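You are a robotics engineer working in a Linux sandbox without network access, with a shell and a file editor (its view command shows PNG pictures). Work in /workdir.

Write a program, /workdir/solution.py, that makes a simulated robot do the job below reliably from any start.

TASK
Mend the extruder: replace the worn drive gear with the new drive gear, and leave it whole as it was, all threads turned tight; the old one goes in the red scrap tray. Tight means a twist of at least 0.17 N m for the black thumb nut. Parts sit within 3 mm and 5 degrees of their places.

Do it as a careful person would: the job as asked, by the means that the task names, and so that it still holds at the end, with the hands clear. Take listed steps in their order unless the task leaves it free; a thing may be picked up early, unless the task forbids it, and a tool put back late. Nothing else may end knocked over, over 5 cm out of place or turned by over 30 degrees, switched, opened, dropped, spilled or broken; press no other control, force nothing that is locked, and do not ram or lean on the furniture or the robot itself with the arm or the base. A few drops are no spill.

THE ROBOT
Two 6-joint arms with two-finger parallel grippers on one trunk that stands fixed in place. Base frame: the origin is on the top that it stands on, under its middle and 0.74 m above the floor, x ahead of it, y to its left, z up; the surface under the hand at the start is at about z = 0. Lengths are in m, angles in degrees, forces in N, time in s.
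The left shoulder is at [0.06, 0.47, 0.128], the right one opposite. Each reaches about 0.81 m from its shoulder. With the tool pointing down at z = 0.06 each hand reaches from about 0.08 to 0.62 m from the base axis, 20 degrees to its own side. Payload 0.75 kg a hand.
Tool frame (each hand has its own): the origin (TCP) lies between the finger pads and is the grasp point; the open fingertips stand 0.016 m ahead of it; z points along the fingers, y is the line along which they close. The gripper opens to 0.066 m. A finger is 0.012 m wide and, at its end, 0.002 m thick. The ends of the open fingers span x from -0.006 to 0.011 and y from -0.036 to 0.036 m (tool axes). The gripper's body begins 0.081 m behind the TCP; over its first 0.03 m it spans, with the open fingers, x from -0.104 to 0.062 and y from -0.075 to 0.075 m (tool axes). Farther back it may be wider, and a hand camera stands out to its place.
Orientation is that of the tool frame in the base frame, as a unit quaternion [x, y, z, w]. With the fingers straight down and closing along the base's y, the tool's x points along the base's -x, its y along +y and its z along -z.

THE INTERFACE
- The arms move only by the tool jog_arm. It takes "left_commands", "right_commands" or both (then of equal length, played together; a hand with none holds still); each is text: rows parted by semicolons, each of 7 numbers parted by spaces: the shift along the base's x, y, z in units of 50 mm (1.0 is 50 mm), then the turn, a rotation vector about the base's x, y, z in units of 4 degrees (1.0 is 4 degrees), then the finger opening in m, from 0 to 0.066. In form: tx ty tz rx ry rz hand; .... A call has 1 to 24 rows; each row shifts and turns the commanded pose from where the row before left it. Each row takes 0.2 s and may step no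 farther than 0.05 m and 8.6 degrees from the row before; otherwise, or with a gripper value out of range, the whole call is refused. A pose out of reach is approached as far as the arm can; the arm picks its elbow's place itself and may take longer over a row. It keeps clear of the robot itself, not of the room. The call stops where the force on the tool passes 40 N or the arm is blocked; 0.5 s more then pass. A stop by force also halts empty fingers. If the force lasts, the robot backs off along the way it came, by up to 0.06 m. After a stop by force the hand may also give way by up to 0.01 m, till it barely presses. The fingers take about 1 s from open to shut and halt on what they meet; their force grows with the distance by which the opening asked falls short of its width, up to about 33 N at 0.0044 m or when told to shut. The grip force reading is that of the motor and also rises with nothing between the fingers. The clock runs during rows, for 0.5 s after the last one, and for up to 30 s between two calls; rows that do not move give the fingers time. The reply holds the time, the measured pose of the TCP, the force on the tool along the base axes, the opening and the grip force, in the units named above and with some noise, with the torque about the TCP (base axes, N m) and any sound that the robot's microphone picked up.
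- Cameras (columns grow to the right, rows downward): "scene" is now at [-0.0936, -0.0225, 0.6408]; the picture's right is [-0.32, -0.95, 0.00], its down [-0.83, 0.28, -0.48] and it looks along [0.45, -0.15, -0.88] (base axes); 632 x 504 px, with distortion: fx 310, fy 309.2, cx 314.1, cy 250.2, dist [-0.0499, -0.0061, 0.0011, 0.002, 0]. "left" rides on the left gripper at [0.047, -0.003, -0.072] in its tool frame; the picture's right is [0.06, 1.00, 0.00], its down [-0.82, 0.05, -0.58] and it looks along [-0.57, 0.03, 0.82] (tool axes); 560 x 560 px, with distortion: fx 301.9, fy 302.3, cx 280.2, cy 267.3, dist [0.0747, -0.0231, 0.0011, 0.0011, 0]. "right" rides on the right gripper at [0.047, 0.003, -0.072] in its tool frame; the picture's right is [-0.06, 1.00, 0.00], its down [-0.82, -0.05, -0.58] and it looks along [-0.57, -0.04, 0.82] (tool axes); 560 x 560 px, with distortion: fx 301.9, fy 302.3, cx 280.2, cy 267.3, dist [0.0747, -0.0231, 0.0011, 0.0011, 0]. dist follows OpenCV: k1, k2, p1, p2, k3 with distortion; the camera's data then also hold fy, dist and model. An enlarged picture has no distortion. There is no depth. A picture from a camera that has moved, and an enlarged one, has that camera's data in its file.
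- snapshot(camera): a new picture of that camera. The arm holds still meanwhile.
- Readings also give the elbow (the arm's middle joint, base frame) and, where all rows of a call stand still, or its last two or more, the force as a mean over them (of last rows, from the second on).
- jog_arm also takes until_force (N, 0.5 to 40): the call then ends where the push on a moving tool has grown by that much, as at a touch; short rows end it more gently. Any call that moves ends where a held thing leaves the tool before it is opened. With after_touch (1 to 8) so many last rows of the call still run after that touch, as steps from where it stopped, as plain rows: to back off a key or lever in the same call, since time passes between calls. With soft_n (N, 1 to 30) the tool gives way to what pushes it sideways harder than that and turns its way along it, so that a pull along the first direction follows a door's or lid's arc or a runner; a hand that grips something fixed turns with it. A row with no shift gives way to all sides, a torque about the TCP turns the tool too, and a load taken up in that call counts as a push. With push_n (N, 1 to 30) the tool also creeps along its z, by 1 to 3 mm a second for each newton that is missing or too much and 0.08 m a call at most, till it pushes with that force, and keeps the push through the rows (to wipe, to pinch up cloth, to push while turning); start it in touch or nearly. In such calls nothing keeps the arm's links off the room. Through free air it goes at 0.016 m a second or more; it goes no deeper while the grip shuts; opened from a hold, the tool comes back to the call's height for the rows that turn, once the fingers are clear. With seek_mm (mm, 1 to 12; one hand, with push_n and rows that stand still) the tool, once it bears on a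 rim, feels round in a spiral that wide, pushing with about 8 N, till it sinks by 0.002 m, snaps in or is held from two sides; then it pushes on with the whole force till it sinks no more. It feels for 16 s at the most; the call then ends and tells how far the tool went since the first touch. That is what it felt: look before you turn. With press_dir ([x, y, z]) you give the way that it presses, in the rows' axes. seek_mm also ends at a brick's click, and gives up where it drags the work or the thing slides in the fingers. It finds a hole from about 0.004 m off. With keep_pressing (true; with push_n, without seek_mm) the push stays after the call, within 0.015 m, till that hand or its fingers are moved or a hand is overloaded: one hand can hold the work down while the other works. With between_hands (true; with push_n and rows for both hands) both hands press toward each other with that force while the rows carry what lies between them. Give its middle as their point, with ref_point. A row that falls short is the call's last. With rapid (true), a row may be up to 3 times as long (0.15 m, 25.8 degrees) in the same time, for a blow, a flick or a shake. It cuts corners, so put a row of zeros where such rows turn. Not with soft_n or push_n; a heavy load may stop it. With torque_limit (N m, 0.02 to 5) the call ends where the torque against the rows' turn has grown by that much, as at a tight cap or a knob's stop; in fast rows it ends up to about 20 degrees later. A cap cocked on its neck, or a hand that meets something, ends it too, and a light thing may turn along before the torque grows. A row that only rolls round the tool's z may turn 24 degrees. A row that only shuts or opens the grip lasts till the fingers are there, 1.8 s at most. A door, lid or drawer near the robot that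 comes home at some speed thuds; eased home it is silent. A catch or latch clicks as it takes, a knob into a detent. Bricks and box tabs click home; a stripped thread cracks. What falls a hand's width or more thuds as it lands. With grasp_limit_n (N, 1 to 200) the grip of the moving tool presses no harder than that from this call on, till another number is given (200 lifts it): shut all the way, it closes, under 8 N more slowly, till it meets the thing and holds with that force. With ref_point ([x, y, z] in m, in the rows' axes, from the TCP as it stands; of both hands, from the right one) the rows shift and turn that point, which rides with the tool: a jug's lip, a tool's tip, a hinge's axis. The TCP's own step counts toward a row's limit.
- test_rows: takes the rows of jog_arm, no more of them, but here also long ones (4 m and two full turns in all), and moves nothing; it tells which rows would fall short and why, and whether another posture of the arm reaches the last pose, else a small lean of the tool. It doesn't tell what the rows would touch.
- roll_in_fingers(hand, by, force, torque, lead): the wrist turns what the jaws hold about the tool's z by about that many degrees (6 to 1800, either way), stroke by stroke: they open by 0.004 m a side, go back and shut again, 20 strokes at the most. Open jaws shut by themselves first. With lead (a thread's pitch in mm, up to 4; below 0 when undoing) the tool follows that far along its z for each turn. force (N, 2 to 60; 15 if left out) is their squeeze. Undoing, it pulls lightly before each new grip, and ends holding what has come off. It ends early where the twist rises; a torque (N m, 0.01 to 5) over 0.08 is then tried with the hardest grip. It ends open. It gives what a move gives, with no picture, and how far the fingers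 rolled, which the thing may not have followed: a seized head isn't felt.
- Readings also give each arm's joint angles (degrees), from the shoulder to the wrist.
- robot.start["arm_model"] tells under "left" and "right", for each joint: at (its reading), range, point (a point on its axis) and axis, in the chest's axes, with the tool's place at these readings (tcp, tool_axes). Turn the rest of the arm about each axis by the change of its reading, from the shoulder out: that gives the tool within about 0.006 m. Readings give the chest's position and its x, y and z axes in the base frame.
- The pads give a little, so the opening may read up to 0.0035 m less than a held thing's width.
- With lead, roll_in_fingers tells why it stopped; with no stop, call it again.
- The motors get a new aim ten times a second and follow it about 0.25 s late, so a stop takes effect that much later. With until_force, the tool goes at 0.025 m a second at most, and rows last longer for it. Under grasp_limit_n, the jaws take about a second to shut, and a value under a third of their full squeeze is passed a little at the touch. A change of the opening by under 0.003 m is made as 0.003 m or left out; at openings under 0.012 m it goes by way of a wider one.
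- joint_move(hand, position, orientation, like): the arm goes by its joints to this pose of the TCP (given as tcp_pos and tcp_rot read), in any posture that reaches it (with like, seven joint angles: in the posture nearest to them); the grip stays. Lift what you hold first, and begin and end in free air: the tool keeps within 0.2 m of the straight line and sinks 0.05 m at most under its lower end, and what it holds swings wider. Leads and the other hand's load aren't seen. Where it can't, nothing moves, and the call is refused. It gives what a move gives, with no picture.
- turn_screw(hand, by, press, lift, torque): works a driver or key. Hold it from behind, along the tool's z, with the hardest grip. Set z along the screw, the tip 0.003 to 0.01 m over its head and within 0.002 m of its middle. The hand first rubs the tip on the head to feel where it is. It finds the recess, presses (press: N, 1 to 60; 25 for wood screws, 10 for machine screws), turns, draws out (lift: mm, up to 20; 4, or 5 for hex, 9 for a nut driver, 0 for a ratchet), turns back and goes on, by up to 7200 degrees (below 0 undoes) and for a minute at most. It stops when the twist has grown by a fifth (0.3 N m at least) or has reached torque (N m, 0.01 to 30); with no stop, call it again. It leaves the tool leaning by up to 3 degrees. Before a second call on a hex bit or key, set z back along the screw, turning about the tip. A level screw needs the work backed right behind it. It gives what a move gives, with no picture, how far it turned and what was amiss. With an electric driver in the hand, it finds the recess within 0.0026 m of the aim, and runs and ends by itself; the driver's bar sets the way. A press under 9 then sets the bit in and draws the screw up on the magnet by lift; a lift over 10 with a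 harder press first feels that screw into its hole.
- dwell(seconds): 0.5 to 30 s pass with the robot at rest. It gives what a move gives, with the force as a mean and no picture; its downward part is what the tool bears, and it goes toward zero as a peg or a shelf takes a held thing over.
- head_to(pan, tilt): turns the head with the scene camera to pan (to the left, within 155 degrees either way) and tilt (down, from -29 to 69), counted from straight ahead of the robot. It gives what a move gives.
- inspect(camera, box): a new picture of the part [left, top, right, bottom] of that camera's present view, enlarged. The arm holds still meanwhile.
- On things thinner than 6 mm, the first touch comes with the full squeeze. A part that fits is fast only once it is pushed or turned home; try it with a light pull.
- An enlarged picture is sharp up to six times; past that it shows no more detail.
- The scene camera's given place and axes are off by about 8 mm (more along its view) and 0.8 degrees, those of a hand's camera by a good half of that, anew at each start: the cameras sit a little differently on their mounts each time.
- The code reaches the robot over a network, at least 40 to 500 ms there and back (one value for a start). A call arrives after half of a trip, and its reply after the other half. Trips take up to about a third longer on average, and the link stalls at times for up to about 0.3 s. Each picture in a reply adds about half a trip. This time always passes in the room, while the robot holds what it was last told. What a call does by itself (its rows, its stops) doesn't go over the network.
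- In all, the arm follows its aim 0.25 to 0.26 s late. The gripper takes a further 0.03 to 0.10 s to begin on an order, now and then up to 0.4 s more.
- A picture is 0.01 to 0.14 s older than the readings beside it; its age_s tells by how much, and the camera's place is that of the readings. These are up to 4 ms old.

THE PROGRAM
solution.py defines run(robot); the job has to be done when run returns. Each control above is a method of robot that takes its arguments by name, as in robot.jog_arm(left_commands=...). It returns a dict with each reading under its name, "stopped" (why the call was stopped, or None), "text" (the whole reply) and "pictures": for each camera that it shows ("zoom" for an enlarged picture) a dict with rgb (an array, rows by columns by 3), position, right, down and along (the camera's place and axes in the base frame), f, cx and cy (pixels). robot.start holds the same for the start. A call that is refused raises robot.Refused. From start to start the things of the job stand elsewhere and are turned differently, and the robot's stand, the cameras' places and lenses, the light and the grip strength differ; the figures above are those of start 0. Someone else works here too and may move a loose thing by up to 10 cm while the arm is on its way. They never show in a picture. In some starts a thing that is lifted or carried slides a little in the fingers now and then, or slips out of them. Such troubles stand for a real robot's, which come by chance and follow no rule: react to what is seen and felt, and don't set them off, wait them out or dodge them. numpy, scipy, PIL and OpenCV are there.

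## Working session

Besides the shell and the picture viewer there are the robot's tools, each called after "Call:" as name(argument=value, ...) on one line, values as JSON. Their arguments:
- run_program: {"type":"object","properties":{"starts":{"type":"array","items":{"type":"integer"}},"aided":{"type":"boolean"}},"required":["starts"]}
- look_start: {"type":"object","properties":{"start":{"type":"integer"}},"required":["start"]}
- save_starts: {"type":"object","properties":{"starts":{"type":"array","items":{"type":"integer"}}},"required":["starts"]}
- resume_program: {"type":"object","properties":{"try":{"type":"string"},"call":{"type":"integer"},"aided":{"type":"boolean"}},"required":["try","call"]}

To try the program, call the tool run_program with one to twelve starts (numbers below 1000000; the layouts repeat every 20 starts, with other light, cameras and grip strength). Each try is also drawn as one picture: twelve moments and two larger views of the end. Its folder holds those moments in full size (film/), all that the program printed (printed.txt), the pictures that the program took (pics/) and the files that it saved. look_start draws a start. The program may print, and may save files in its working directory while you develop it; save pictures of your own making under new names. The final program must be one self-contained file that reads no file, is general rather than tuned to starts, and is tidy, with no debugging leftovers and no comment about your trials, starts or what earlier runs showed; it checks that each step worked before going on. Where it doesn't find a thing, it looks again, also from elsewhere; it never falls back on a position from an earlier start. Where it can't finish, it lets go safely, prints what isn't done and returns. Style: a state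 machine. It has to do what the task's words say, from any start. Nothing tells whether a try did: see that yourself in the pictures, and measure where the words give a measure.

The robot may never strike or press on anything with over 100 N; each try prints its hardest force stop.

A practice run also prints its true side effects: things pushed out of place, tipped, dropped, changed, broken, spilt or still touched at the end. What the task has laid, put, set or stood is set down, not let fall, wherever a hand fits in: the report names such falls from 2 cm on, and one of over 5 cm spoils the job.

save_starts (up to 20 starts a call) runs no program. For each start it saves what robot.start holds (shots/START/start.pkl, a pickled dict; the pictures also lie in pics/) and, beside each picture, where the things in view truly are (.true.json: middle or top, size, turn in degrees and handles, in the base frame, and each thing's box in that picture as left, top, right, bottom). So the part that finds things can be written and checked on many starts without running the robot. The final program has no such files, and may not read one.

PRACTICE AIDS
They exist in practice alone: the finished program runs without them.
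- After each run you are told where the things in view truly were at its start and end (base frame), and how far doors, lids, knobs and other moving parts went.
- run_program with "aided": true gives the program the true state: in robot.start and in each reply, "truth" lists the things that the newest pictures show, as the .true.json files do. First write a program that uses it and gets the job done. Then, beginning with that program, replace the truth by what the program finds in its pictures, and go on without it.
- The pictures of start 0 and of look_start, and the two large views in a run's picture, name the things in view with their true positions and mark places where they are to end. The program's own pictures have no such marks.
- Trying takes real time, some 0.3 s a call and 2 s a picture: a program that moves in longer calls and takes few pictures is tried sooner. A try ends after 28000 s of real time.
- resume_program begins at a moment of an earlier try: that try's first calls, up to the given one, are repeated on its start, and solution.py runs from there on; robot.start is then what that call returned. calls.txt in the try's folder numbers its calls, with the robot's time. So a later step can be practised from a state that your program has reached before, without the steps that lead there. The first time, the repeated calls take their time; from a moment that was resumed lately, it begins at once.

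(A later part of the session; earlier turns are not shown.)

```bash
cd /workdir; sed -n 1,440p src/e_job.py
```

```text
# ------------------------------------------------------------------ the job

WHOLE = [NEW_GEAR, COVER, NUT]
TRAVEL = 145         # height of the tool between places
POLE = np.array([[0, 0, z] for z in np.arange(0, 0.6, 0.02)])
BOARD = np.array([[0.14 * u, y, 0.265 * u] for u in np.linspace(0, 1, 11) for y in np.linspace(-0.21, 0.21, 15)])
CORE = np.array([[x, 0, z] for x in (-0.02, 0, 0.02) for z in (0.045, 0.076)])
ROOM = 32            # from the gripper to the leaflet, the axis of the head's pole and the extruder's core
SNUG, TIGHT = 0.28, 0.37     # twist readings (N m), the wrist's friction included: the least, and the one to aim at
THREAD_PITCH, THREAD_LENGTH = 1.0, 6.2
NUT_OPENING = 36
LEDGES = {2: np.inf, 12: 90, 58: 40, 74: 40, 90: 40}    # heights where a part may lie, so far from the extruder's middle
SLIPS = sorted(product((0, 12, -12, 25, -25), (0, -5, -10, 5)), key=lambda slip: abs(slip[0]) + abs(slip[1]))
MAX_SETBACKS, MAX_STEPS, MAX_STROKES = 16, 150, 60


def in_reach(T):
    return -0.2 < T[0, 3] < 0.55 and abs(T[1, 3]) < 0.5


class Job:
    """The state machine. Each state is a method; what is known of the things decides the next one."""

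    def __init__(self, robot):
        self.robot = robot
        self.left, self.right = self.arms = Arm(robot, "left"), Arm(robot, "right")
        self.random = np.random.default_rng(0)
        self.scene, self.scene_shift, self.obstacles = None, np.zeros(3), POLE
        self.extruder = self.leaflet = None
        self.anchor = None                       # the extruder's pose before the nut is turned
        self.trays = {}                          # their poses
        self.stack = [WORN_GEAR, COVER, NUT]     # what is on the extruder, from below
        self.rise = 0                            # height of the top one over its seat
        self.places = {}                         # poses of the parts that lie about
        self.lost = {}                           # last known poses of the parts that are missing
        self.holder = self.held = self.in_hand = None
        self.setbacks = 0
        self.upset = self.ready = self.surveyed = self.scrapped = self.tight = self.checked = False

    # ---- the machine

    def next_part(self):
        """The loose part that is due: one that lies on the extruder, the worn gear for the tray, then what the stack lacks."""
        for part, T in self.places.items():
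            if part.foot(T)[2] > 0.04:
                return part
        if self.stack != WHOLE[:len(self.stack)] or self.stack == WHOLE or self.rise > 2:
            return None
        return WHOLE[len(self.stack)] if self.scrapped else WORN_GEAR

    def next_state(self):
        if self.upset:
            return self.regroup
        if not self.surveyed:
            return self.survey
        if self.held is WORN_GEAR:
            return self.scrap
        if self.held:
            return self.fit if self.ready and self.held is self.next_part() else self.park
        if self.lost:
            return self.search
        if self.next_part():
            return self.pick_up
        if self.stack != WHOLE:
            return self.unscrew if self.stack[-1] is NUT else self.take_off
        if not self.tight:
            return self.tighten
        return None if self.checked else self.check

    def run(self):
        for _ in range(MAX_STEPS):
            state = self.next_state()
            if state is None:
                print("the extruder is mended")
                return
            self.enter(state)
            if self.setbacks >= MAX_SETBACKS:
                break
        self.give_up()

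    def enter(self, state):
        print(state.__name__)
        try:
            state()
        except (Setback, self.robot.Refused) as setback:
            print(f"  {setback}")
            self.setbacks += 1
            self.upset = True

    def give_up(self):
        self.enter(self.regroup)
        if self.held:
            self.enter(self.park)
        self.enter(self.withdraw)
        undone = [f"the {part.name} is not fitted" for part in WHOLE if part not in self.stack or WORN_GEAR in self.stack]
        undone += ["the worn gear is not in the scrap tray"] * (not self.scrapped)
        undone += ["the nut is not tight"] * (not self.tight)
        print("not done:", ", ".join(undone) or "the last check")

    # ---- states

    def withdraw(self):
        for arm in self.arms:
            self.rest(arm)

    def survey(self):
        """Draw the arms back and find the things with the scene camera; after a setback, from another angle."""
        self.withdraw()
        pan, nod = self.random.uniform(-1, 1, 2) * min(self.setbacks, 3) * [5, 2]
        self.robot.head_to(pan=pan, tilt=62 + nod)
        self.scene = self.scene_view()
        self.find_extruder()
        self.find_leaflet()
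        for tray in (SCRAP_TRAY, PARTS_TRAY):
            if not self.find_tray(self.scene, tray, 25) and tray not in self.trays:
                raise Setback(f"the {tray.colour.__name__} tray is not in sight")
        if WORN_GEAR in self.stack:
            self.places[NEW_GEAR] = raised(self.trays[PARTS_TRAY], PARTS_TRAY.floor)
        self.surveyed = True

    def unscrew(self):
        arm = self.nearer_arm(NUT)
        self.approach_nut(arm)
        undone = self.rise
        for _ in range(MAX_STROKES):
            first, last = self.stroke(arm)
            if undone > THREAD_LENGTH + 0.3 and self.rise > THREAD_LENGTH - 1.4:
                in_hand = self.grip_nut(arm, last, PAD)
                if self.comes_along(arm, in_hand):
                    self.hold(arm, NUT, in_hand)
                    self.draw_off()
                    return
            self.grip_nut(arm, first)
            undone += self.turn_nut(arm, last - first, press=0)[0]
        raise Setback("the nut does not come off")

    def take_off(self):
        part = self.stack[-1]
        arm = self.right if part is WORN_GEAR else self.nearer_arm(part)
        self.overlook(arm)
        seat = self.extruder @ raised(part.seat, self.rise)
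        cost, goal = cheapest((cost + tilt(turned(y=180) @ T) / 6, T) for group in part.grasps(seat, 0.4 * part.hole)
                              for cost, T in [self.easiest(arm, part, group)])
        if not np.isfinite(cost):
            raise Setback(f"the {arm.side} arm does not reach the {part.name}")
        goal = inv(self.extruder) @ goal
        arm.opening = (part.width + 18) * MM
        self.travel(arm, raised(self.extruder @ goal, 45))
        self.see_extruder(arm)
        arm.descend(self.extruder @ goal)
        self.shut_on(arm, part, self.extruder @ raised(part.seat, self.rise))
        self.draw_off()

    def park(self):
        self.put_down(self.free_spots())

    def scrap(self):
        arm = self.holder
        self.see_scrap_tray(arm)
        self.put_down([(0, raised(self.trays[SCRAP_TRAY], SCRAP_TRAY.floor)[:3, 3])])
        self.see_scrap_tray(arm)

    def pick_up(self):
        """Take up the part that is due. If it has moved, note where it is now and begin anew."""
        part = self.next_part()
        arm, goal = self.plan_pick(part)
        self.make_way(arm)
        arm.opening = (part.width + 18) * MM
        self.travel(arm, raised(goal, 45))
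        goal = self.see_part(arm, part, goal, 35)
        if goal is not None:
            arm.descend(goal, 0.9)
            goal = self.see_part(arm, part, goal, 0)
        if goal is not None:
            spot = part.foot(self.places[part])
            arm.settle(goal, 0.9)
            self.shut_on(arm, part, self.places[part])
            arm.go(raised(arm.pose, 20), step=8)
            self.ready = self.see_held()
            if not self.ready:
                self.set_down(part.stood(arm.pose @ self.in_hand, spot) @ arm.pose)

    def fit(self):
        """Put the held part on its post, after a look past it at the extruder. If the grip does not allow it, park it."""
        arm, part = self.holder, self.held
        cost, goal = self.seating(arm, part, self.in_hand)
        self.ready = np.isfinite(cost)
        if self.ready:
            asides = [at(*self.extruder[:2, 1] * side, part.entry + 25) @ goal for side in (-40, 40)]
            self.travel(arm, min(asides, key=lambda T: self.cost(arm, T)))
            self.review_grip()
        if self.ready:
            self.see_extruder(arm, 8)
            self.engage()
        if self.ready:
            self.lower()
            self.leave_on_post()

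    def tighten(self):
        arm = self.nearer_arm(NUT)
        self.approach_nut(arm)
        for _ in range(MAX_STROKES):
            first, last = self.stroke(arm)
            self.grip_nut(arm, last)
            press, pace = 4.5 if self.rise > 4 else 0, 22 if self.rise > 2 else 8
            resisted = self.turn_nut(arm, first - last, press, pace=pace, torque_limit=0.15)[1]
            if resisted and self.rise > 3:       # the thread has not started straight
                self.grip_nut(arm, first)
                self.turn_nut(arm, last - first, press=0)
            elif resisted and self.twist_home(arm, first, last):
                self.tight = True
                return
        raise Setback("the nut does not get tight")

    def check(self):
        view = self.overlook(self.nearer_arm(NUT))
        for part in (COVER, NUT):
            height = self.height_on_post(view, part)
            if height is None or height > 2:
                raise Setback(f"the {part.name} is not seated")
        self.withdraw()
        self.checked = True

    def regroup(self):
        """After a setback: leave a part that is on a post there, and free the fingers of the nut."""
        self.upset = self.ready = self.surveyed = False
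        for arm in self.arms:
            if arm is not self.holder:
                self.release_nut(arm)
        if self.held:
            self.holder.push(self.holder.pose)
            miss = self.off_seat()
            if self.holder.empty:
                self.lose(self.held, self.holder.pose @ self.in_hand)
            elif norm(miss[:2]) < 5 and miss[2] < self.held.entry - 2:
                self.lower()
                self.leave_on_post()

    def search(self):
        """Find a missing part: on its post, wherever the scene camera shows its colour, or round where it last was."""
        part, last = next(iter(self.lost.items()))
        if last[2, 3] > 0.02 and self.found_on_post(part):
            return
        here = part.middle(last) * [1, 1, 0]
        suspects = self.suspects(self.scene, part, here)
        ring = [here + 0.13 * turn([0, 0, yaw])[0] for yaw in self.random.uniform(0, 90) + np.arange(0, 360, 90)]
        spots, visited = [*suspects[:1], here, *suspects[1:], *ring, *[T[:3, 3] for T in self.trays.values()]], []
        best, sure = (None, 0), 0.52 if part.tooth else 0.7
        while spots and best[1] < sure:
            spot = spots.pop(0)
            if all(apart(spot, other) > 40 for other in visited) and (arm := self.hover(spot)):
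                visited.append(spot)
                view = arm.look()
                for tray in self.trays:
                    self.find_tray(view, tray, 7)
                for suspect in self.suspects(view, part, here):
                    if best[1] < sure:
                        best = likeliest([best, self.identify(arm.look(suspect, 60 if part.tooth else 110), part, suspect)])
                if best[1] > 0.3:
                    spots.insert(0, part.middle(best[0]))
        if best[1] < sure - 0.12:
            raise Setback(f"the {part.name} is not to be found")
        self.note(part, part.aligned(best[0], last))

    # ---- what is where

    def note(self, part, T):
        self.places[part] = T @ turned(z=rolled(T)) if part.tooth and part.attitude(T) == 1 else T
        self.lost.pop(part, None)
        if part is WORN_GEAR:
            self.scrapped = np.abs(apply(inv(self.trays[SCRAP_TRAY]), part.middle(T))).max() < 48 * MM

    def hold(self, arm, part, in_hand):
        self.holder, self.held, self.in_hand = arm, part, in_hand
        self.ready = False
        self.places.pop(part, None)
        if part in self.stack:
            self.stack.remove(part)
            self.rise = 0

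    def lose(self, part, T):
        print(f"  the {part.name} is missing")
        self.lost[part], self.surveyed = T, False
        self.places.pop(part, None)
        if part is self.held:
            self.holder.opening = (part.width + 18) * MM
            self.holder = self.held = None

    # ---- finding things

    def scene_view(self, box=None):
        reply = self.robot.inspect(camera="scene", box=box) if box else self.robot.snapshot(camera="scene")
        view = View(reply["pictures"]["zoom" if box else "scene"])
        view.pose[:3, 3] += self.scene_shift
        return view

    def assembly(self, without=()):
        return joined((BODY, at()), *[(part.shape, raised(part.seat, self.rise * (part is self.stack[-1])))
                                      for part in self.stack if part not in without])

    def find_extruder(self):
        known = self.extruder
        patches = [T[:3, 3] for T, sides in self.scene.patches(red, 0.075) if in_reach(T) and 20 < sides[0] < 105]
        for centre in sorted(patches, key=lambda centre: centre[0] if known is None else apart(centre, known)):
            x, y = np.clip(self.scene.project(centre + [0, 0, 0.075]), [75, 60], self.scene.size - [75, 60]).astype(int).tolist()
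            search = Search(self.scene_view([x - 75, y - 60, x + 75, y + 60]), self.assembly(),
                            upright(centre, 0), MIDDLE[:3, 3], (30, 30, 10, 1, 1, 300))
            yaws = heading(known) + np.arange(-80, 81, 5) if self.calibrated else range(0, 360, 5)
            T, score = search.scan([search.swung(search.guess, z=yaw) for yaw in yaws], 45, 10)
            if score > 0.48:
                T = upright(self.scene.at_height(self.scene.project(T[:3, 3]), 0), heading(T))
                if not self.calibrated or norm(gap(known, T) / [15, 15, 15, 6, 6, 6]) > 1:
                    self.extruder = T
                return
        if not self.lost:        # a missing part may be what hides it
            raise Setback("the extruder is not in sight")

    def find_leaflet(self):
        """Search the table beyond the extruder for the leaflet, so as to keep clear of it."""
        guess = upright(self.extruder[:3, 3] * [1, 0, 0] + [0.18, 0, 0], 0)
        search = Search(self.scene, LEAFLET, guess, np.zeros(3), (150, 150, 6, 1, 1, 20))
        starts = [guess @ at(x, y) @ turned(z=yaw) for x in range(-120, 121, 60) for y in range(-200, 201, 100)
                  for yaw in range(-24, 25, 4)]
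        T, score = search.scan(starts, 60, 10)
        if score > 0.45:
            self.leaflet, self.obstacles = T, np.r_[POLE, apply(T, BOARD)]

    def find_tray(self, view, tray, tolerance):
        """Note the tray's pose if the view shows a square of its colour and, within the tolerance (mm), of its size."""
        miss, T = cheapest((np.abs(sides - tray.side).max(), T) for T, sides in view.patches(tray.colour, 0.72 * tray.height * MM)
                           if in_reach(T) and apart(T, self.extruder) > 80)
        if miss < tolerance:
            self.trays[tray] = T
        return miss < tolerance

    def see_scrap_tray(self, arm):
        """Look at the red tray from above until it is seen in the same place twice."""
        for _ in range(4):
            before = self.trays[SCRAP_TRAY]
            self.travel(arm, self.viewpoint(arm, before[:3, 3], 165))
            if not self.find_tray(arm.look(), SCRAP_TRAY, 28):
                raise Setback("the red tray is not where it was")
            if apart(before, self.trays[SCRAP_TRAY]) < 10:
                break
        if WORN_GEAR in self.places:
            self.note(WORN_GEAR, self.places[WORN_GEAR])

    def suspects(self, view, part, near):
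        """The likeliest places for a missing part among those where the view shows its colour."""
        known = [(other.shape, T) for other, T in self.places.items()] + [(LEAFLET, self.leaflet)] * (self.leaflet is not None)
        merits = []
        for spot, strength in view.spots(part.colour, part.width, known):
            on_extruder = self.assembly().hides(apply(inv(self.extruder), view.eye), apply(inv(self.extruder), [spot]))[0]
            merits.append((strength / (1 + on_extruder) / (1 + (apart(spot, near) / 200) ** 2), spot))
        return [spot for _, spot in sorted(merits, key=lambda found: -found[0])[:4]]

    def identify(self, view, part, spot):
        """The best fit of the part in line with the spot, in any attitude, on the table or on a ledge of the extruder."""
        search = Search(view, part.shape, at(), part.middle(at()), (4, 4, 4, 6, 6, 8), self.standing(part))

        def credit(T):
            foot = part.foot(T)[2] / MM
            astray = max(-5 - foot, foot - (95 if apart(T, self.extruder) < 60 else 15), 0) / 8
            overlap = sum(np.mean(shape.clearance(apply(inv(B) @ T, part.core)) < 0) for shape, B in search.blockers) / 0.2
            plain = not part.tooth and abs(unit(view.eye - part.middle(T)) @ T[:3, 2]) < 0.6     # no hole shows
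            return search.credit(T, part.colour, 1 if plain else 0.2) / (1 + astray ** 2 + overlap ** 2)

        def tried(starts, reach, count):
            shifted = ranked((T, merit * credit(T)) for start in starts for T, merit in search.shifts(start, reach, 2))
            return [(T, score * credit(T)) for guess, _ in shifted[:count] for T, score in [replace(search, guess=guess).fit(guess)]]

        def jostled(T):
            nearer = unit(view.eye - part.middle(T)) * self.random.normal() * 5
            return at(*nearer) @ search.swung(T, *self.random.normal(size=3) * 9)

        feet = [view.at_height(view.project(spot), (ledge + 8) * MM) - [0, 0, 8 * MM] for ledge in LEDGES]
        feet = [foot for foot, reach in zip(feet, LEDGES.values()) if apart(foot, self.extruder) < reach]
        fits = ranked(tried([part.stood(R, foot) @ R for foot in feet for R in part.attitudes()], 18, 16))
        for _ in range(8):
            if fits and 0.25 < fits[0][1] < part.good:
                fits = ranked(fits + tried([jostled(T) for T, _ in fits[:3] for _ in range(8)], 4, 8))
        return likeliest(fits)

    def standing(self, part):
        """Shapes and poses of all that is on the table but the part."""
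        things = [(self.assembly([part]), self.extruder), *[(tray.shape, T) for tray, T in self.trays.items()]]
        return things + [(other.shape, T) for other, T in self.places.items() if other is not part]

    def see_extruder(self, arm, doubt=3, without=(), point=None):
        """Look at the extruder from where the hand is, and note its pose. Parts to do without only hide it."""
        view = arm.look(apply(self.extruder, MIDDLE[:3, 3]) if point is None else point, 150)
        blockers = [(part.shape, self.extruder @ raised(part.seat, self.rise)) for part in {*without, *self.lost}]
        blockers += [(part.shape, T) for part, T in self.places.items()]
        if self.holder is arm:
            blockers.append((self.held.shape, arm.pose @ self.in_hand))
        swing = min(doubt / 2, 1 + doubt / 6)
        search = Search(view, self.assembly(without), self.extruder, MIDDLE[:3, 3],
                        (doubt, doubt, doubt, swing, swing, 1.5 * swing), blockers)
        T, score = search.locate(12 + 2 * doubt, rounds=8 if doubt > 1 else 0)
        if score < 0.5:
            raise Setback("the extruder is not where it was")
        self.extruder = T
        return view

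    @property
    def calibrated(self):
        return any(arm.calibrated for arm in self.arms)

    def make_way(self, arm):
        """Draw the other arm back. The first time that this one is to work, calibrate it on the extruder."""
        self.rest(self.left if arm is self.right else self.right)
        if not arm.calibrated:
            self.calibrate(arm)

    def overlook(self, arm, without=()):
        """Bring an empty hand over the extruder and look at it."""
        self.make_way(arm)
        self.travel(arm, self.viewpoint(arm, apply(self.extruder, [0, 0, 0.09]), 55))
        return self.see_extruder(arm, 8, without or [NUT] * (NUT in self.stack))

    def calibrate(self, arm):
        before, sightings, doubt = self.extruder, [], 5 if self.calibrated else 10
        arm.opening, arm.calibration = 0.04, np.zeros(12)
        for distance, roll, lean in ((90, 0, 0), (60, 120, 20), (55, 0, 25), (60, -120, 5)):
            self.travel(arm, self.viewpoint(arm, apply(self.extruder, [0, 0, 0.09]), distance, roll, lean))
            view = self.see_extruder(arm, (20, 10, 8, 8)[len(sightings)])
            sightings.append((arm.q, inv(view.pose) @ self.extruder))
            self.extruder, misfit = arm.calibrate(sightings, before, doubt)
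        shift = (self.extruder - before)[:3, 3]
        if misfit > 2.5 or (norm(shift) > 0.025 and not self.setbacks):
            raise Setback("the views of the extruder do not agree")
        self.extruder, misfit = arm.calibrate(sightings, before, doubt, arm.sight_fingers())
        if misfit > 2.5:
            self.extruder, _ = arm.calibrate(sightings, before, doubt)
        if not self.calibrated:
            self.scene_shift = shift
            for T in (self.scene.pose, *self.trays.values(), *self.places.values()):
                T[:3, 3] += shift
            self.find_leaflet()
        arm.calibrated = True
```

```bash
cd /workdir; sed -n 441,870p src/e_job.py
```

```text
    def find_part(self, view, part, guess, doubt, reach=0):
        """The part's pose and the score of the fit, trying each phase of its teeth."""
        search = Search(view, part.shape, guess, np.array([0, 0, part.height * MM]), doubt)
        starts = [search.swung(guess, z=part.tooth * k / 4) for k in ((-2, -1, 0, 1) if part.tooth else (0,))]
        best = likeliest(search.fit(T, (7, 5, 3.5, 2.5, 2, 1.5, 1.5)) for T in starts)
        if reach and best[1] < 0.7:
            if not part.tooth:
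                starts = [search.swung(guess, z=yaw) for yaw in np.arange(-2 * doubt[5], 2 * doubt[5] + 1, 4)]
            best = likeliest([best, search.scan(starts, reach, 8)])
        return best

    def see_part(self, arm, part, goal, reach):
        """Look at a part that lies about. Returns the goal for the tool, corrected; none if the part has moved."""
        before = self.places[part]
        level = np.abs(before[2, :3]) < 0.7
        doubt = (*np.where(level, 12 if reach else 2, 2), *np.where(level & [1, 1, not part.tooth], 1.2, 8))
        view = arm.look(part.middle(before), 100 if part.tooth and not reach else 150)
        T, score = self.find_part(view, part, before, doubt, reach)
        if score < part.good - 0.05:
            T, score = likeliest([(T, score), self.identify(view, part, part.middle(before))])
        if score < part.good - (0.17 if part.tooth else 0.1):
            self.lose(part, before)
            return None
        T = part.aligned(T, before)
        self.note(part, T)
        return T @ inv(before) @ goal if apart(T, before) < 8 and norm(gap(T, before)[3:]) < 15 else None

    def height_on_post(self, view, part, near=0, spread=2):
        """How high (mm) the part sits over its seat, or None if it is not on its post."""
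        seat = self.extruder @ part.seat
        fits = [self.find_part(view, part, raised(seat, z), (0.3, 0.3, 3, 0.5, 0.5, 8 if part.tooth else 0.5))
                for z in np.arange(max(near - spread, 0), near + spread + 0.1, 2)]
        T, score = likeliest(fits)
        miss = (inv(seat) @ T)[:3, 3] / MM
        return max(miss[2], 0) if score > 0.42 and norm(miss[:2]) < 2 else None

    def found_on_post(self, part):
        """Look whether the part sits on its post, and if so add it to the stack."""
        view = self.overlook(self.nearer_arm(part), [part])
        height = self.height_on_post(view, part, part.entry / 2, part.entry / 2)
        if height is not None:
            self.stack.append(part)
            self.rise = height
            self.lost.pop(part)
        return height is not None

    # ---- moving about

    def nearer_arm(self, part):
        return min(self.arms, key=lambda arm: norm((self.extruder @ part.seat)[:3, 3] - arm.base))

    def room(self, T):
        """The distance (mm) from the gripper's body at T to the nearest obstacle or the table."""
        points = self.obstacles if self.extruder is None else np.r_[self.obstacles, apply(self.extruder, CORE)]
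        local = apply(inv(T), points) / MM
        lowest = T[2, 3] / MM + np.minimum(T[2, :3] * GRIPPER_LOW, T[2, :3] * GRIPPER_HIGH).sum()
        return min(norm(np.maximum(np.maximum(GRIPPER_LOW - local, local - GRIPPER_HIGH), 0), axis=1).min(), lowest + 8)

    def cost(self, arm, T):
        """How badly T suits the arm, as a place to work at and to lift from."""
        crowding = max(ROOM + 8 - self.room(T), 0) / 4
        return arm.strain(T) + arm.strain(self.aloft(T)) / 3 + crowding ** 2

    @staticmethod
    def aloft(T):
        return raised(T, max(TRAVEL - T[2, 3] / MM, 0))

    def viewpoint(self, arm, point, distance, roll=0, lean=0):
        """A pose that points the tool at a point from so far (mm), leaning outwards or rolled as much as it needs."""
        x, y, _ = point - arm.base
        outward = upright(point, np.degrees(np.arctan2(y, x)))
        options = [(outward @ turned(y=180 - more) @ turned(z=roll + other) @ at(z=-distance), (more - lean) / 8 + abs(other) / 10)
                   for more in range(lean, 61, 5) for other in (0, -45, 45, -90, 90)]
        return min(options, key=lambda option: self.cost(arm, option[0]) + option[1])[0]

    def hover(self, spot):
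        """Bring the nearer hand high over the spot and return its arm, unless it cannot get there."""
        arm = min(self.arms, key=lambda arm: norm(spot - arm.base))
        T = self.aloft(self.viewpoint(arm, np.array([max(spot[0], 0.05), spot[1], 0]), 155))
        if self.cost(arm, T) > 20 or not self.way(arm, T):
            return None
        self.make_way(arm)
        self.travel(arm, T)
        return arm

    def way(self, arm, T):
        """Stops from over the hand to over T: straight across, or by a detour where the hand turns. None if all are tight."""
        up, over = self.aloft(arm.pose), self.aloft(T)
        enough = min(ROOM, self.room(up) - 3, self.room(over) - 3)
        spots = [(x, np.copysign(y, arm.base[1]), max(up[2, 3], over[2, 3])) for x, y in ((0.2, 0.15), (0.24, 0.34))]
        ways = [[over]] + [[pose(up[:3, :3], spot), pose(over[:3, :3], spot), over] for spot in spots]

        def tightest(stops):
            return min(enough, *(self.room(arm.forward(q + arm.calibration[:6])[0]) for q in arm.route([up, *stops])))

        best = max(ways, key=tightest)
        return best if tightest(best) >= min(enough, 15) else None

    def travel(self, arm, T):
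        """Up, across and down to T."""
        up, across = self.aloft(arm.pose), self.way(arm, T)
        if across is None:
            raise Setback(f"the {arm.side} arm has no clear way")
        if up[2, 3] - arm.pose[2, 3] > 4 * MM:
            arm.go(up, step=15)
        arm.go(*across, T, step=30)

    def rest(self, arm):
        T = pose(turn([0, 180, 0]), [0.28, np.copysign(0.34, arm.base[1]), 0.2])
        if norm(gap(arm.pose, T)[:3]) > 50:
            self.travel(arm, T)

    # ---- handling parts

    def easiest(self, arm, part, poses):
        """The cost and the pose, among these, at which the arm is most at ease and the open fingers most free."""
        things = [(shape, T, 0) for shape, T in self.standing(part) if apart(T, poses[0]) < 170]
        things += [(LEAFLET, self.leaflet, 6)] * (self.leaflet is not None)
        fingers = finger_points(part.width + 16)

        def cost(P):
            total = self.cost(arm, P) + abs(arm.roll(P) - arm.roll()) / 200
            for shape, T, margin in things if np.isfinite(total) else ():
                points = apply(P, fingers)
                free = shape.clearance(apply(inv(T), np.r_[points, points + [0, 0, 0.02]])).min() - margin
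                total += (max(9 - free, 0) / 5) ** 2 + (max(2 - free, 0) / 0.7) ** 2
            return total

        return cheapest((cost(P), P) for P in poses)

    def seating(self, arm, part, in_hand):
        """The cost and the tool's pose for bringing the part to its seat as it lies in the hand."""
        if part.slant(in_hand, 0) > 62:
            return np.inf, None
        yaws = range(0, 360, 15) if part.tooth else (0,)
        return self.easiest(arm, part, [self.extruder @ part.seat @ turned(z=yaw) @ inv(in_hand) for yaw in yaws])

    def plan_pick(self, part):
        """The arm and the tool's pose that suit the part best, both where it lies and for what comes next."""
        options, T = [], self.places[part]
        for arm in self.arms:
            for group in part.grasps(T, 0.9 * part.hole):
                cost, goal = self.easiest(arm, part, group)
                if np.isfinite(cost):
                    in_hand = inv(goal) @ T
                    later = part.slant(in_hand, part.lean) / 6
                    if part is not WORN_GEAR:
                        later = min(later + self.seating(arm, part, in_hand)[0], 35 + part.best_rest(in_hand)[0])
                    options.append((cost + later + tilt(turned(y=180) @ goal) / 100, (arm, goal)))
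        if not options:
            raise Setback(f"no arm reaches the {part.name}")
        return cheapest(options)[1]

    def shut_on(self, arm, part, T):
        arm.set_fingers(0)
        in_hand = inv(arm.pose) @ T
        if abs(arm.width - part.span(in_hand)) > 3:
            arm.set_fingers(part.width + 18)
            raise Setback(f"the fingers missed the {part.name}")
        in_hand[1, 3] -= part.middle(in_hand)[1]
        self.hold(arm, part, in_hand)

    def let_go(self):
        """Open the fingers and lift them clear. The part counts as missing until it has been seen."""
        arm, part = self.holder, self.held
        arm.set_fingers(round(arm.width) + 14)
        self.lost[part] = arm.pose @ self.in_hand
        self.holder = self.held = None
        arm.go(raised(arm.pose, 25), step=8)

    def see_held(self, view=None):
        """Measure how the part lies in the fingers, where it may have slid or swung. Is it still well held?"""
        arm, part = self.holder, self.held
        if arm.empty:
            raise Setback(f"the {part.name} slipped out of the fingers")
        guess, pads = arm.pose @ part.squared(self.in_hand), arm.pose @ at(PAD, 0, TIPS - 4)
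        view = view or arm.look(guess[:3, 3], 100 if part.tooth else 190)
        best, doubt = (guess, 0), (1.5, 1.5, 2, 2.5, 5, 8 if part.tooth else 1)
        for swing, slide in SLIPS:
            start = raised(pads @ turned(y=swing) @ inv(pads) @ guess, slide)
            best = likeliest([best, self.find_part(view, part, start, doubt, 10)])
            if best[1] > part.good:
                break
        for _ in range(4):
            starts = [best[0] @ at(z=part.height) @ turned(y=swing) @ at(z=-part.height) for swing in (0, -6, 6)]
            better = likeliest(self.find_part(view, part, start, doubt) for start in starts)
            if better[1] < best[1] + 0.018:
                break
            best = better
        if best[1] < part.good - 0.15:
            return False
        self.in_hand = inv(arm.pose) @ best[0]
        return -1 < (inv(best[0]) @ pads)[2, 3] / MM < part.height + 1

    def review_grip(self, view=None):
        self.ready = self.see_held(view) and np.isfinite(self.easiest(self.holder, self.held, [self.over_seat(0)])[0])
        return self.ready

    def draw_off(self):
        """Lift the held part straight up until it is clear of the posts; the extruder has to stay down."""
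        arm, part = self.holder, self.held
        start, standing, stalls = arm.pose, self.extruder, 0
        while (left := part.entry + 8 - self.off_seat()[2]) > 3:
            height = gap(start, arm.pose)[2]
            stopped = arm.push(raised(start, height + min(left + 3, 10) + 2 * stalls), step=5)
            stalls += gap(start, arm.pose)[2] < height + 2
            if stopped or stalls > 3:
                raise Setback(f"the {part.name} does not lift off")
        self.see_held()
        self.see_extruder(arm, 3)
        if gap(standing, self.extruder)[2] > 6:
            arm.push(start, step=5)
            self.extruder = standing
            raise Setback(f"the {part.name} takes the extruder along")

    def free_spots(self):
        """Bare places on the table, each with a penalty for being crowded or awkward to reach."""
        taken = [(self.extruder, 160), *[(T, 120) for T in self.trays.values()], *[(T, 85) for T in self.places.values()]]
        tall = self.obstacles[self.obstacles[:, 2] > 0.05]
        around = np.array([[x, y, 0] for x in np.linspace(-0.05, 0.05, 9) for y in np.linspace(-0.05, 0.05, 9)])

        def cost(spot):
            pixels = np.clip(self.scene.project(spot + around), 0, self.scene.size - 1).astype(int)
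            colours = self.scene.balanced[pixels[:, 1], pixels[:, 0]]
            odd = (colours.max(axis=1) > 1.3 * colours.min(axis=1)) | (abs(np.log(colours[:, 1] / np.median(colours[:, 1]))) > 0.4)
            crowding = sum(max(radius - apart(spot, T), 0) for T, radius in taken) * MM
            free = norm((tall - spot)[:, :2], axis=1).min()
            crowding += max(0.16 - free, 0) + max(0.22 - free, 0) / 10
            reaches = [norm((spot - arm.base)[:2]) for arm in (self.holder, self.nearer_arm(self.held))]
            awkward = max(0.28 - min(reaches), max(reaches) - 0.48, 0)
            return 20 * odd.mean() + 100 * crowding + 30 * awkward + norm(spot - self.extruder[:3, 3])

        spots = []
        for spot in sorted((np.array([x, y, 0]) for x in np.arange(0.04, 0.42, 0.02) for y in np.arange(-0.36, 0.37, 0.02)), key=cost):
            if len(spots) < 30 and all(apart(spot, other) > 35 for other in spots):
                spots.append(spot)
        return [(cost(spot), spot) for spot in spots]

    def put_down(self, spots):
        """Set the held part down, as upright as the grip allows, on the best of the spots."""
        arm, part = self.holder, self.held
        lean = part.best_rest(self.in_hand)[1]
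        tipping = 30 if part is COVER and part.span(self.in_hand) < part.width else 0     # from its edge it then drops flat

        def resting(spot, yaw):
            R = turned(z=yaw) @ turned(x=tipping) @ turned(y=180 - lean)
            return part.stood(R @ self.in_hand, spot) @ R

        def cost(spot, yaw):
            P = resting(spot, yaw)
            T, total = P @ self.in_hand, self.cost(arm, P) + abs(arm.roll(P) - arm.roll()) / 200
            if part.attitude(T) == 1 and part in (NUT, NEW_GEAR):    # an arm has to get at its top to right it
                righting = upright(part.middle(T), np.degrees(np.arctan2(-T[1, 2], -T[0, 2]))) @ turned(y=140) @ at(z=-12)
                total += min(40, *[self.cost(other, righting) for other in self.arms])
            return total

        _, place = cheapest((penalty + cost(spot, yaw), (spot, yaw)) for penalty, spot in spots for yaw in range(0, 360, 15))
        self.travel(arm, raised(resting(*place), 22))
        self.see_held()
        lean = np.clip(part.best_rest(self.in_hand)[1], lean - 15, lean + 15)
        self.set_down(resting(*place))

    def set_down(self, goal):
        """Lower the tool towards the goal until the part bears on something, let go, and see that it stays there."""
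        arm, part = self.holder, self.held
        arm.go(raised(goal, 6), step=8)
        for _ in range(8):
            height = gap(goal, arm.pose)[2]
            stopped = arm.push(raised(goal, height - 2.5))
            if stopped or (height < 6 and height - gap(goal, arm.pose)[2] < 1):
                break
        self.let_go()
        self.note(part, self.lost[part])
        self.see_part(arm, part, goal, 10)

    def over_seat(self, height, shift=(0, 0), swivel=0):
        """The tool's pose that holds the part so high over its seat, shifted (mm) or turned about its post."""
        part = self.held
        seat = self.extruder @ part.seat
        if part.tooth:
            swivel = heading(inv(seat) @ self.holder.pose @ self.in_hand)
        return at(*shift, height) @ seat @ at(part.hole) @ turned(z=swivel) @ at(-part.hole) @ inv(self.in_hand)

    def off_seat(self):
        """The shift (mm) and turn of the held part's hole from its seat."""
        hole = self.in_hand @ at(self.held.hole)
        return gap(self.over_seat(0) @ hole, self.holder.pose @ hole)

    def engage(self):
        """Feel for the post with light touches round the place where the camera puts it, as long as the grip is good."""
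        arm, part = self.holder, self.held
        outward = unit((self.extruder[:3, 3] - arm.base)[:2])
        for touch in range(16):
            if touch % 4 == 0:
                arm.go(self.over_seat(part.entry + 14), self.over_seat(part.entry + 6), step=8)
                view = self.see_extruder(arm, 0.8, point=(arm.pose @ self.in_hand)[:3, 3])
                if not self.review_grip(view if part.tooth else None):
                    return
            spread = min(0.12 * touch, 1.0)
            shift = self.random.normal(size=2) * spread
            arm.settle(self.over_seat(part.entry + 2.5, shift), 0.35, 2, 5)
            stalls = 0
            while stalls < 3 and (height := min(self.off_seat()[2], part.entry + 1)) > part.entry - 4.2:
                rubs = [0] if stalls == 0 else np.array([1, -1, 0]) * (0.5 * stalls + 0.5 * spread)
                stopped = arm.push(*[self.over_seat(height - 4, shift + rub * outward) for rub in rubs], step=1.5)
                stalls += 3 if stopped else height - self.off_seat()[2] < 0.8
            if not self.review_grip() or self.off_seat()[2] < part.entry - 3.2:
                return
            arm.go(raised(arm.pose, part.entry + 5 - self.off_seat()[2]), step=8)
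        raise Setback(f"the {part.name} does not go on its post")

    def lower(self):
        """Slide the engaged part down as far as it goes, wiggling it where it catches."""
        arm, part = self.holder, self.held
        floor = 7 if part is NUT else 0
        shift, stalls = np.clip(self.off_seat()[:2], -1, 1) / 2, 0
        for _ in range(40):
            height = self.off_seat()[2]
            if height < floor + min(1.8 * stalls, 3.6) or stalls > (3 if part.tooth else 12) or arm.empty:
                return
            if stalls % 4 == 2:
                self.see_held()
            wiggle = self.random.normal(size=(2, 3)) * min(0.4 * stalls, 1.5)
            arm.push(*[self.over_seat(max(height - 5, floor - 2.5), shift + w[:2] / 2, w[2]) for w in wiggle], step=2.5)
            stalls = stalls + 1 if height - self.off_seat()[2] < 0.8 else 0

    def leave_on_post(self):
        part = self.held
        self.let_go()
        if not self.found_on_post(part):
            raise Setback(f"the {part.name} is not on its post")

    # ---- turning the nut

    def at_nut(self, yaw, offset=0.5):
        """The tool's pose for turning the nut, whose axis lies at this offset along the tool's x."""
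        nut = raised(self.extruder @ NUT.seat, self.rise)
        return nut @ turned(z=yaw - heading(nut)) @ at(z=NUT.waist - 4 + TIPS) @ turned(y=180) @ at(-offset)

    def stroke(self, arm):
        """The ends of the longest run of headings that the wrist and the obstacles allow, in anticlockwise order."""
        yaws = np.arange(-150, 151, 7.5) - arm.roll(self.at_nut(0))
        rooms = np.array([self.room(self.at_nut(yaw)) for yaw in yaws])
        for margin in (ROOM, ROOM - 3, ROOM - 6):
            clear = rooms >= min(margin, np.percentile(rooms, 65))
            runs = np.split(np.arange(len(yaws)), np.flatnonzero(np.diff(clear)) + 1)
            first, last = yaws[max((run for run in runs if clear[run[0]]), key=len)[[0, -1]]]
            if last - first >= 150:
                break
        return first, last

    def approach_nut(self, arm):
        self.rise = self.height_on_post(self.overlook(arm), NUT, 4, 4)
        if self.rise is None:
            self.rise = 0
            raise Setback("the nut is not on its stud")
        arm.opening = NUT_OPENING * MM
        self.travel(arm, raised(self.at_nut(np.mean(self.stroke(arm))), 28))
        self.see_extruder(arm, 3, [NUT])
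        self.anchor = self.extruder
        arm.descend(self.at_nut(np.mean(self.stroke(arm))), 2)

    @staticmethod
    def release_nut(arm):
        if not arm.opening:
            arm.push(arm.pose, hold=1)
            arm.set_fingers(NUT_OPENING)

    def grip_nut(self, arm, yaw, offset=0.5):
        """Swing the open fingers round to the heading and shut them on the nut. Returns its pose in the hand."""
        self.release_nut(arm)
        if (low := gap(arm.pose, self.at_nut(yaw))[2]) > 2.5:
            arm.go(raised(arm.pose, low))
        if arm.spin(arm.roll(self.at_nut(yaw)) - arm.roll()):
            raise Setback("the hand cannot swing round the nut")
        height = self.height_on_post(self.see_extruder(arm, 3, [NUT]), NUT, self.rise, 0)
        self.rise = self.rise if height is None else height
        arm.settle(self.at_nut(yaw, offset))
        arm.set_fingers(0)
        if abs(arm.width - NUT.width) > 3:
            raise Setback("the fingers missed the nut")
        in_hand = inv(arm.pose) @ raised(self.extruder @ NUT.seat, self.rise)
        in_hand[1, 3] = 0
        return in_hand

    def turn_nut(self, arm, angle, press, **options):
        """Bear down by press (mm) and turn the gripped nut anticlockwise, steering against any creep of the extruder.

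        Returns how far the nut should have risen, and any stop.
        """
        creep = gap(self.anchor @ NUT.seat, self.extruder @ NUT.seat)[:2]
        back = -creep * np.clip(0.6 * (norm(creep) - 1.5), 0, 4) / (norm(creep) + 1e-6)
        arm.push(at(*back, -press) @ arm.pose, hold=1)
        roll = arm.roll()
        stopped = arm.spin(angle, **options)
        rise = (arm.roll() - roll) / 360 * THREAD_PITCH
        self.rise = max(self.rise + rise, 0)
        return rise, stopped

    def comes_along(self, arm, in_hand):
        """Pull lightly: does the gripped nut rise from the extruder? If not, go back down."""
        start = arm.pose
        if not arm.push(raised(start, 7)) and arm.width > NUT.width - 3:
            self.see_extruder(arm, 3, [NUT])
            if gap(self.extruder @ NUT.seat, arm.pose @ in_hand)[2] > self.rise + 2.2:
                return True
        arm.push(start)
        return False

    def twist_home(self, arm, first, last):
        """Turn the seated nut on in small steps until the twist shows that it is tight."""
        self.grip_nut(arm, min(last, (first + last) / 2 + 55), 1.5)
        twists, steady = [0], np.zeros(1)
        for _ in np.arange(4, min(last - first, 110), 4):
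            if steady[-1] > TIGHT or (steady[:-15] > SNUG).any() or arm.spin(-4, hold=1):
                break
            twists.append(arm.twist)
            steady = np.convolve(twists, [0.5, 0.5], "valid")
        print(f"  twist on the nut: {steady.max():.2f} N m")
        self.release_nut(arm)
        return steady.max() > SNUG


def run(robot):
    Job(robot).run()
```

```bash
cd /workdir; cat devrun.py; cat t17.py; cat t18.py; cat t14.py; cat brief.sh; cat ed.py
```

```text
# ---- development harness
import pickle,glob,time,sys,traceback
np.set_printoptions(precision=2, suppress=True, linewidth=170)
DROP=[];RESUME=None;STOP=None;MAXSET=None
PARTS={p.name:p for p in(NUT,COVER,WORN_GEAR,NEW_GEAR)};PARTS.update(red=SCRAP_TRAY,blue=PARTS_TRAY)
TRUE={'thumb nut':'black thumb nut','cover':'extruder cover','worn gear':'worn drive gear','new gear':'new drive gear'}
class Tap:
    def __init__(s,robot): s.robot=robot;s.start=robot.start;s.Refused=robot.Refused;s.n=0;s.truth={};s.last={};s.pics=0;s.t=0
    def __getattr__(s,name):
        def call(**kw):
            s.n+=1;r=getattr(s.robot,name)(**kw);s.last=r;s.t=r.get('t',s.t);s.pics+=bool(r.get('pictures'))
            for t in r.get('truth',[]):
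                o=s.truth.get(t['name']);s.truth[t['name']]=t
                if o and 'centre' in t and t['name'] not in TRUE.values():
                    d=np.array(t['centre'])-o['centre']
                    if norm(d)>.0035 or abs(wrapped(t['yaw']-o['yaw']))>3.5: log('MOVED',t['name'],d*1e3,t['yaw']-o['yaw'],t['tilt'],'hands',np.array(r['left_tcp_pos']),np.array(r['right_tcp_pos']))
            TEXTS.append('#%d %s %s\n%s'%(s.n,name,kw,r['text']))
            if r.get('stopped'): log('STOP',r['stopped'])
            ex=[l for l in r['text'].split('\n') if not l.startswith(('left','right','chest','head pan','t:','stopped')) and 'times; it has' not in l and l.strip()]
            if ex: log('SAID',ex)
            return r
        return call
LOG=[];TEXTS=[];TAP=None
def log(*a):
    LOG.append('%4d %5.0f '%(TAP.n,TAP.t)+' '.join(('%.2f'%x if isinstance(x,(float,np.floating)) else str(x)) for x in a))
def tru(name):
    t=TAP.truth.get(TRUE.get(name,name));return t and (t.get('centre'),t['yaw'],t.get('tilt'))
import types
sys.modules['devsol']=_m=types.ModuleType('devsol')
for _c in(Arm,View,Shape): _c.__module__='devsol';setattr(_m,_c.__name__,_c)
class P(pickle.Pickler):
    def persistent_id(s,o):
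        if isinstance(o,Part): return o.name
        if isinstance(o,Tray): return o.colour.__name__
        if isinstance(o,Tap): return 'tap'
class U(pickle.Unpickler):
    def persistent_load(s,k): return TAP if k=='tap' else PARTS[k]
    def find_class(s,m,n): return globals()[n] if n in('Arm','View','Shape') else super().find_class(m,n)
def wrap(cls,name,after):
    f=getattr(cls,name,None)
    if f is None: return
    def g(self,*a,**k):
        r=f(self,*a,**k);after(self,r,*a,**k);return r
    g.__name__=name;setattr(cls,name,g)
def rel(T): return np.r_[T[:3,3]*1e3,heading(T),tilt(T)]
VIEWS=[]
def keep(view,shape,T,tag,score,blockers=()):
    VIEWS.append(dict(n=TAP.n,pic=TAP.pics,tag=tag,score=score,T=T,pose=view.pose.copy(),f=view.f,c=view.centre,blockers=[b[1] for b in view.blockers]))
    im=view.rgb[...,::-1].copy()
    try:
        for p in view.project(apply(T,visible(view,shape,T,blockers)[0])): cv2.circle(im,(int(p[0]*8),int(p[1]*8)),6,(0,255,0),-1,cv2.LINE_AA,3)
    except Exception: pass
    cv2.putText(im,'%d %s %.2f'%(TAP.n,tag,score),(4,22),0,.7,(0,255,255),2)
    cv2.imwrite('v%04d_%s.jpg'%(TAP.n,tag.replace(' ','')),im,[1,80])
wrap(Search,'locate',lambda s,r,*a,**k:(log(' locate',r[1],gap(s.guess@MIDDLE,r[0]@MIDDLE)),keep(s.view,s.shape,r[0],'body',r[1],s.blockers)))
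wrap(Job,'find_part',lambda s,r,v,p,g,d,reach=0:(log(' part',p.name,r[1],gap(g,r[0]),tru(p.name) or ''),keep(v,p.shape,r[0],p.name,r[1])) if d[0]>.5 else 0)
wrap(Arm,'calibrate',lambda s,r,*a:log(' cal',s.side,r[1],rel(r[0]),s.calibration))
wrap(Job,'height_on_post',lambda s,r,v,p,*a,**k:log(' height',p.name,r,tru(p.name) or ''))
wrap(Job,'see_held',lambda s,r,*a,**k:log(' held',r,s.in_hand[:3,3]*1e3,s.in_hand[:3,2],'w',s.holder.width))
wrap(Job,'shut_on',lambda s,r,a,p,T:log(' shut',p.name,a.width,s.in_hand[:3,3]*1e3,a.q))
wrap(Job,'grip_nut',lambda s,r,a,*x:log(' grip',a.width,s.rise,r[:3,3]*1e3,rel(s.extruder),tru('extruder') or ''))
wrap(Job,'find_extruder',lambda s,r:log(' scene',rel(s.extruder),tru('extruder') or ''))
wrap(Job,'find_leaflet',lambda s,r:log(' leaflet',s.obstacles[37:38],tru('extruder leaflet') or ''))
wrap(Job,'comes_along',lambda s,r,*a:log(' comes',r))
wrap(Arm,'sight_fingers',lambda s,r:log(' fingers',None if r is None else apply(moved(s.mount,s.calibration[6:]),r)*1e3-[PAD,0,TIPS]))
wrap(Job,'free_spots',lambda s,r,*a:log(' spots',[(round(c,1),(p[:2]*1e3).round().tolist()) for c,p in r[:8]]))
wrap(Job,'engage',lambda s,r:log(' ENGAGED',s.held.name,s.off_seat()))
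wrap(Job,'lower',lambda s,r:log(' lowered',s.held.name,s.off_seat()))
wrap(Job,'lose',lambda s,r,p,T:log('LOST',p.name,rel(T),tru(p.name) or ''))
wrap(Job,'suspects',lambda s,r,v,p,n:(log(' suspects',(np.array(r).reshape(-1,3)[:,:2]*1e3).round().tolist(),tru(p.name) or ''),cv2.imwrite('v%04d_wide.jpg'%TAP.n,v.rgb[...,::-1])))
def after_id(s,r,v,p,spot):
    log(' identify',p.name,r[1],r[0] is not None and np.r_[p.middle(r[0])*1e3,r[0][:3,2]],tru(p.name) or '')
    if r[0] is not None: keep(v,p.shape,r[0],'id'+p.name,r[1],s.standing(p))
    with open('id_%04d.pkl'%TAP.n,'wb') as f: P(f).dump(dict(rgb=v.rgb,pose=v.pose,f=v.f,c=v.centre,blockers=v.blockers,part=p,spot=spot,truth=tru(p.name),job={k:x for k,x in vars(s).items() if k in('extruder','trays','places','stack','rise','leaflet')}))
wrap(Job,'identify',after_id)
wrap(Job,'find_tray',lambda s,r,v,c,z:log(' tray',c.colour.__name__,r,c in s.trays and rel(s.trays[c]),tru('red scrap tray' if c is SCRAP_TRAY else 'blue parts tray') or ''))
wrap(Job,'plan_pick',lambda s,r,p:log(' plan',r[0].side,r[1][:3,3]*1e3,r[1][:3,2],r[0].inverse(r[1])))
JOB=None
def after_push(a,r,*x,**k):
    j=JOB;log('   push',gap(a.pose,x[-1])[:3],'F',np.array(TAP.last[a.side+'_wrist_force']),'tw',a.twist,'w',a.width,*(('off',j.off_seat()) if j.holder is a and j.scrapped else ()))
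wrap(Arm,'push',after_push)
wrap(Arm,'spin',lambda a,r,x,*y,**k:log('   spin',x,'roll',a.roll(),'F',np.array(TAP.last[a.side+'_wrist_force']),'tw',a.twist,'w',a.width) if not a.opening else 0)
wrap(Arm,'settle',lambda a,r,T,*x,**k:log('   settle',gap(a.pose,T)[:3]))
MOVES=[];VERBOSE=0
_follow=Arm.follow
def follow(a,way,free,**k):
    q0,aim0,lag0=a.q,a.aim,a.lag.copy();r=_follow(a,way,free,**k)
    MOVES.append(dict(n=TAP.n,side=a.side,q0=q0,aim0=aim0,way=way,q=a.q,aim=a.aim,lag=lag0,free=free,stopped=r,w=a.width,J=a.forward(a.q)[1]))
    if VERBOSE: log('     mv',int(free),'want',(way[-1]-q0)[:5],'got',(a.q-q0)[:5],'lead',(a.aim-a.q)[:5],'lag',a.lag[[1,2,7,8]])
    return r
Arm.follow=follow
class Stop(Exception): pass
class Dev(Job):
    def drop(self,height=None,lean=None,dx=0,dy=0):
        a=self.holder;r=np.random.default_rng(int(abs(a.q[0])*1000))
        T=at(dx,dy)@raised(a.pose,(height or r.uniform(60,170))-a.pose[2,3]/MM)
        lean=r.uniform(-35,35) if lean is None else lean
        T=T@turned(y=lean)
        if np.isfinite(a.strain(T)) and self.room(T)>25: a.go(T)
        else: a.go(raised(a.pose,60))
        a.set_fingers(50);a.set_fingers(0);log('DROPPED',rel(a.pose));raise Setback('dropped on purpose')
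    def enter(self,state):
        with open('snap_%04d.pkl'%TAP.n,'wb') as f: P(f).dump({k:v for k,v in vars(self).items()})
        log('==',state.__name__,self.held.name if self.held else '');print(TAP.n,end=' ')
        if state.__name__==STOP: raise Stop
        def logged():
            try:
                drops=DROP.get(self.startkey(),[]) if isinstance(DROP,dict) else DROP
                if drops and self.held is not None and self.held.name==drops[0][0] and state.__name__==drops[0][1]: self.drop(*drops.pop(0)[2:])
                state()
            except (Setback,self.robot.Refused) as e:
                log('SETBACK',e);raise
        logged.__name__=state.__name__
        Job.enter(self,logged)
def run(robot):
    global TAP,JOB,MAX_SETBACKS
    TAP=Tap(robot);t0=time.process_time()
    if MAXSET: MAX_SETBACKS=MAXSET
    if RESUME:
        JOB=Dev.__new__(Dev);TAP.n=RESUME[2]
        vars(JOB).update(U(open('/workdir/runs/%03d_start%d/snap_%04d.pkl'%RESUME,'rb')).load())
        if not hasattr(JOB,'trays'): JOB.trays={};JOB.leaflet=None;JOB.surveyed=False
    else: JOB=Dev(TAP)
    try: JOB.run()
    except Stop: pass
    except Exception: log(traceback.format_exc());raise
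    finally:
        open('texts.txt','w').write('\n'.join(TEXTS));open('log.txt','w').write('\n'.join(LOG)+'\n');pickle.dump(VIEWS,open('views.pkl','wb'));pickle.dump(MOVES,open('moves.pkl','wb'));print('calls',TAP.n,'pics',TAP.pics,'cpu %.0f'%(time.process_time()-t0))
MAX_STEPS=70
from t8 import *
from multiprocessing import Pool
S.keep=lambda *a,**k:0
ident=Job.identify.__closure__[[c.cell_contents.__name__ for c in Job.identify.__closure__].index('identify')].cell_contents
def one(r):
    f,n,off,t=r;V,j,d=load(f);j.random=np.random.default_rng(0);t0=time.time();T,sc=ident(j,V,d['part'],d['spot'])
    return f[5:-4],n,round(sc,2),(d['part'].middle(T)-t[0])*1e3 if T is not None else None,T is not None and round(tilt(T)),t[2],round(time.time()-t0,1)
if __name__=='__main__':
    pos,neg=pickle.load(open('tmp/ids.pkl','rb'))
    P=[r for r in pos if not(r[1]=='cover' and r[3][2]==90)]+[r for r in pos if r[1]=='cover' and r[3][2]==90][::30]
    N=[r for r in neg if r[1]!='cover']+[r for r in neg if r[1]=='cover'][::20]
    with Pool(2) as p:
        for r in p.map(one,P): print(*r)
        if len(sys.argv)<2:
            R=p.map(one,N);print('neg',np.mean([r[-1] for r in R]))
            for n in set(r[1] for r in R):
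                for r in sorted([r for r in R if r[1]==n],key=lambda r:-r[2])[:7]: print(*r)
from t17 import *
def show(f):
    V,j,d=load('runs/%s.pkl'%f);j.random=np.random.default_rng(0);part=d['part'];T,sc=ident(j,V,part,d['spot'])
    im=(255*(V.rgb[...,::-1]/255)**.7).astype(np.uint8)
    if T is not None:
        for p in V.project(apply(T,visible(V,part.shape,T,j.standing(part))[0])): cv2.circle(im,(int(p[0]*8),int(p[1]*8)),9,(0,255,0),-1,cv2.LINE_AA,3)
    im=cv2.resize(im,(400,400),interpolation=cv2.INTER_AREA);cv2.putText(im,'%s %.2f'%(f[4:],sc),(4,22),0,.6,(0,255,255),2);return im
with Pool(2) as p: ims=p.map(show,sys.argv[1:])
while len(ims)%4: ims.append(0*ims[0])
cv2.imwrite('tmp/m.png',np.vstack([np.hstack(ims[k:k+4]) for k in range(0,len(ims),4)]))
from t8 import *
import collections
rows=[]
for f in sorted(glob.glob('runs/04[2-9]*/id_*.pkl')+glob.glob('runs/0[5-9]*/id_*.pkl')):
    try: d=S.U(open(f,'rb')).load()
    except Exception as e: continue
    if not d['truth'] or not d['truth'][0]: continue
    c=np.array(d['truth'][0]);l=apply(inv(d['pose']),c);px=l[:2]/l[2]*d['f']+d['c'];l2=apply(inv(d['pose']),d['spot']);ps=l2[:2]/l2[2]*d['f']+d['c']
    off=norm(px-ps)/d['f']*l[2]*1e3
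    rows.append((f,d['part'].name,off,d['truth']))
pos=[r for r in rows if r[2]<25];neg=[r for r in rows if r[2]>60]
print(len(pos),len(neg),collections.Counter((r[0][5:16],r[1],r[3][2],r[3][0][2]) for r in pos),collections.Counter(r[1] for r in neg))
pickle.dump((pos,neg),open('tmp/ids.pkl','wb'))
for d in runs/$1_start*; do echo "#### $d  $(tail -1 $d/printed.txt)"; grep -E 'SETBACK|LOST|MOVED|STOP|Error' $d/log.txt | cut -c1-170; grep -E 'twist on|mended|not done' $d/printed.txt; done
import re
class F:
    def __init__(s,p): s.p='/workdir/'+p;s.s=open(s.p).read()
    def __enter__(s): return s
    def __exit__(s,t,*a):
        if t is None: open(s.p,'w').write(s.s)
    def sub(s,old,new,all=False):
        n=s.s.count(old);assert n==1 or (all and n),(n,old)
        s.s=s.s.replace(old,new)
    def meth(s,name,new):
        a=s.s.index('    def %s(self'%name)
        m=re.search(r'\n\n(    def |    @|    # ----|\n\S)',s.s[a:])
        s.s=s.s[:a]+new.strip('\n')+s.s[a+m.start():] if new else s.s[:a]+s.s[a+m.start()+2:]
```

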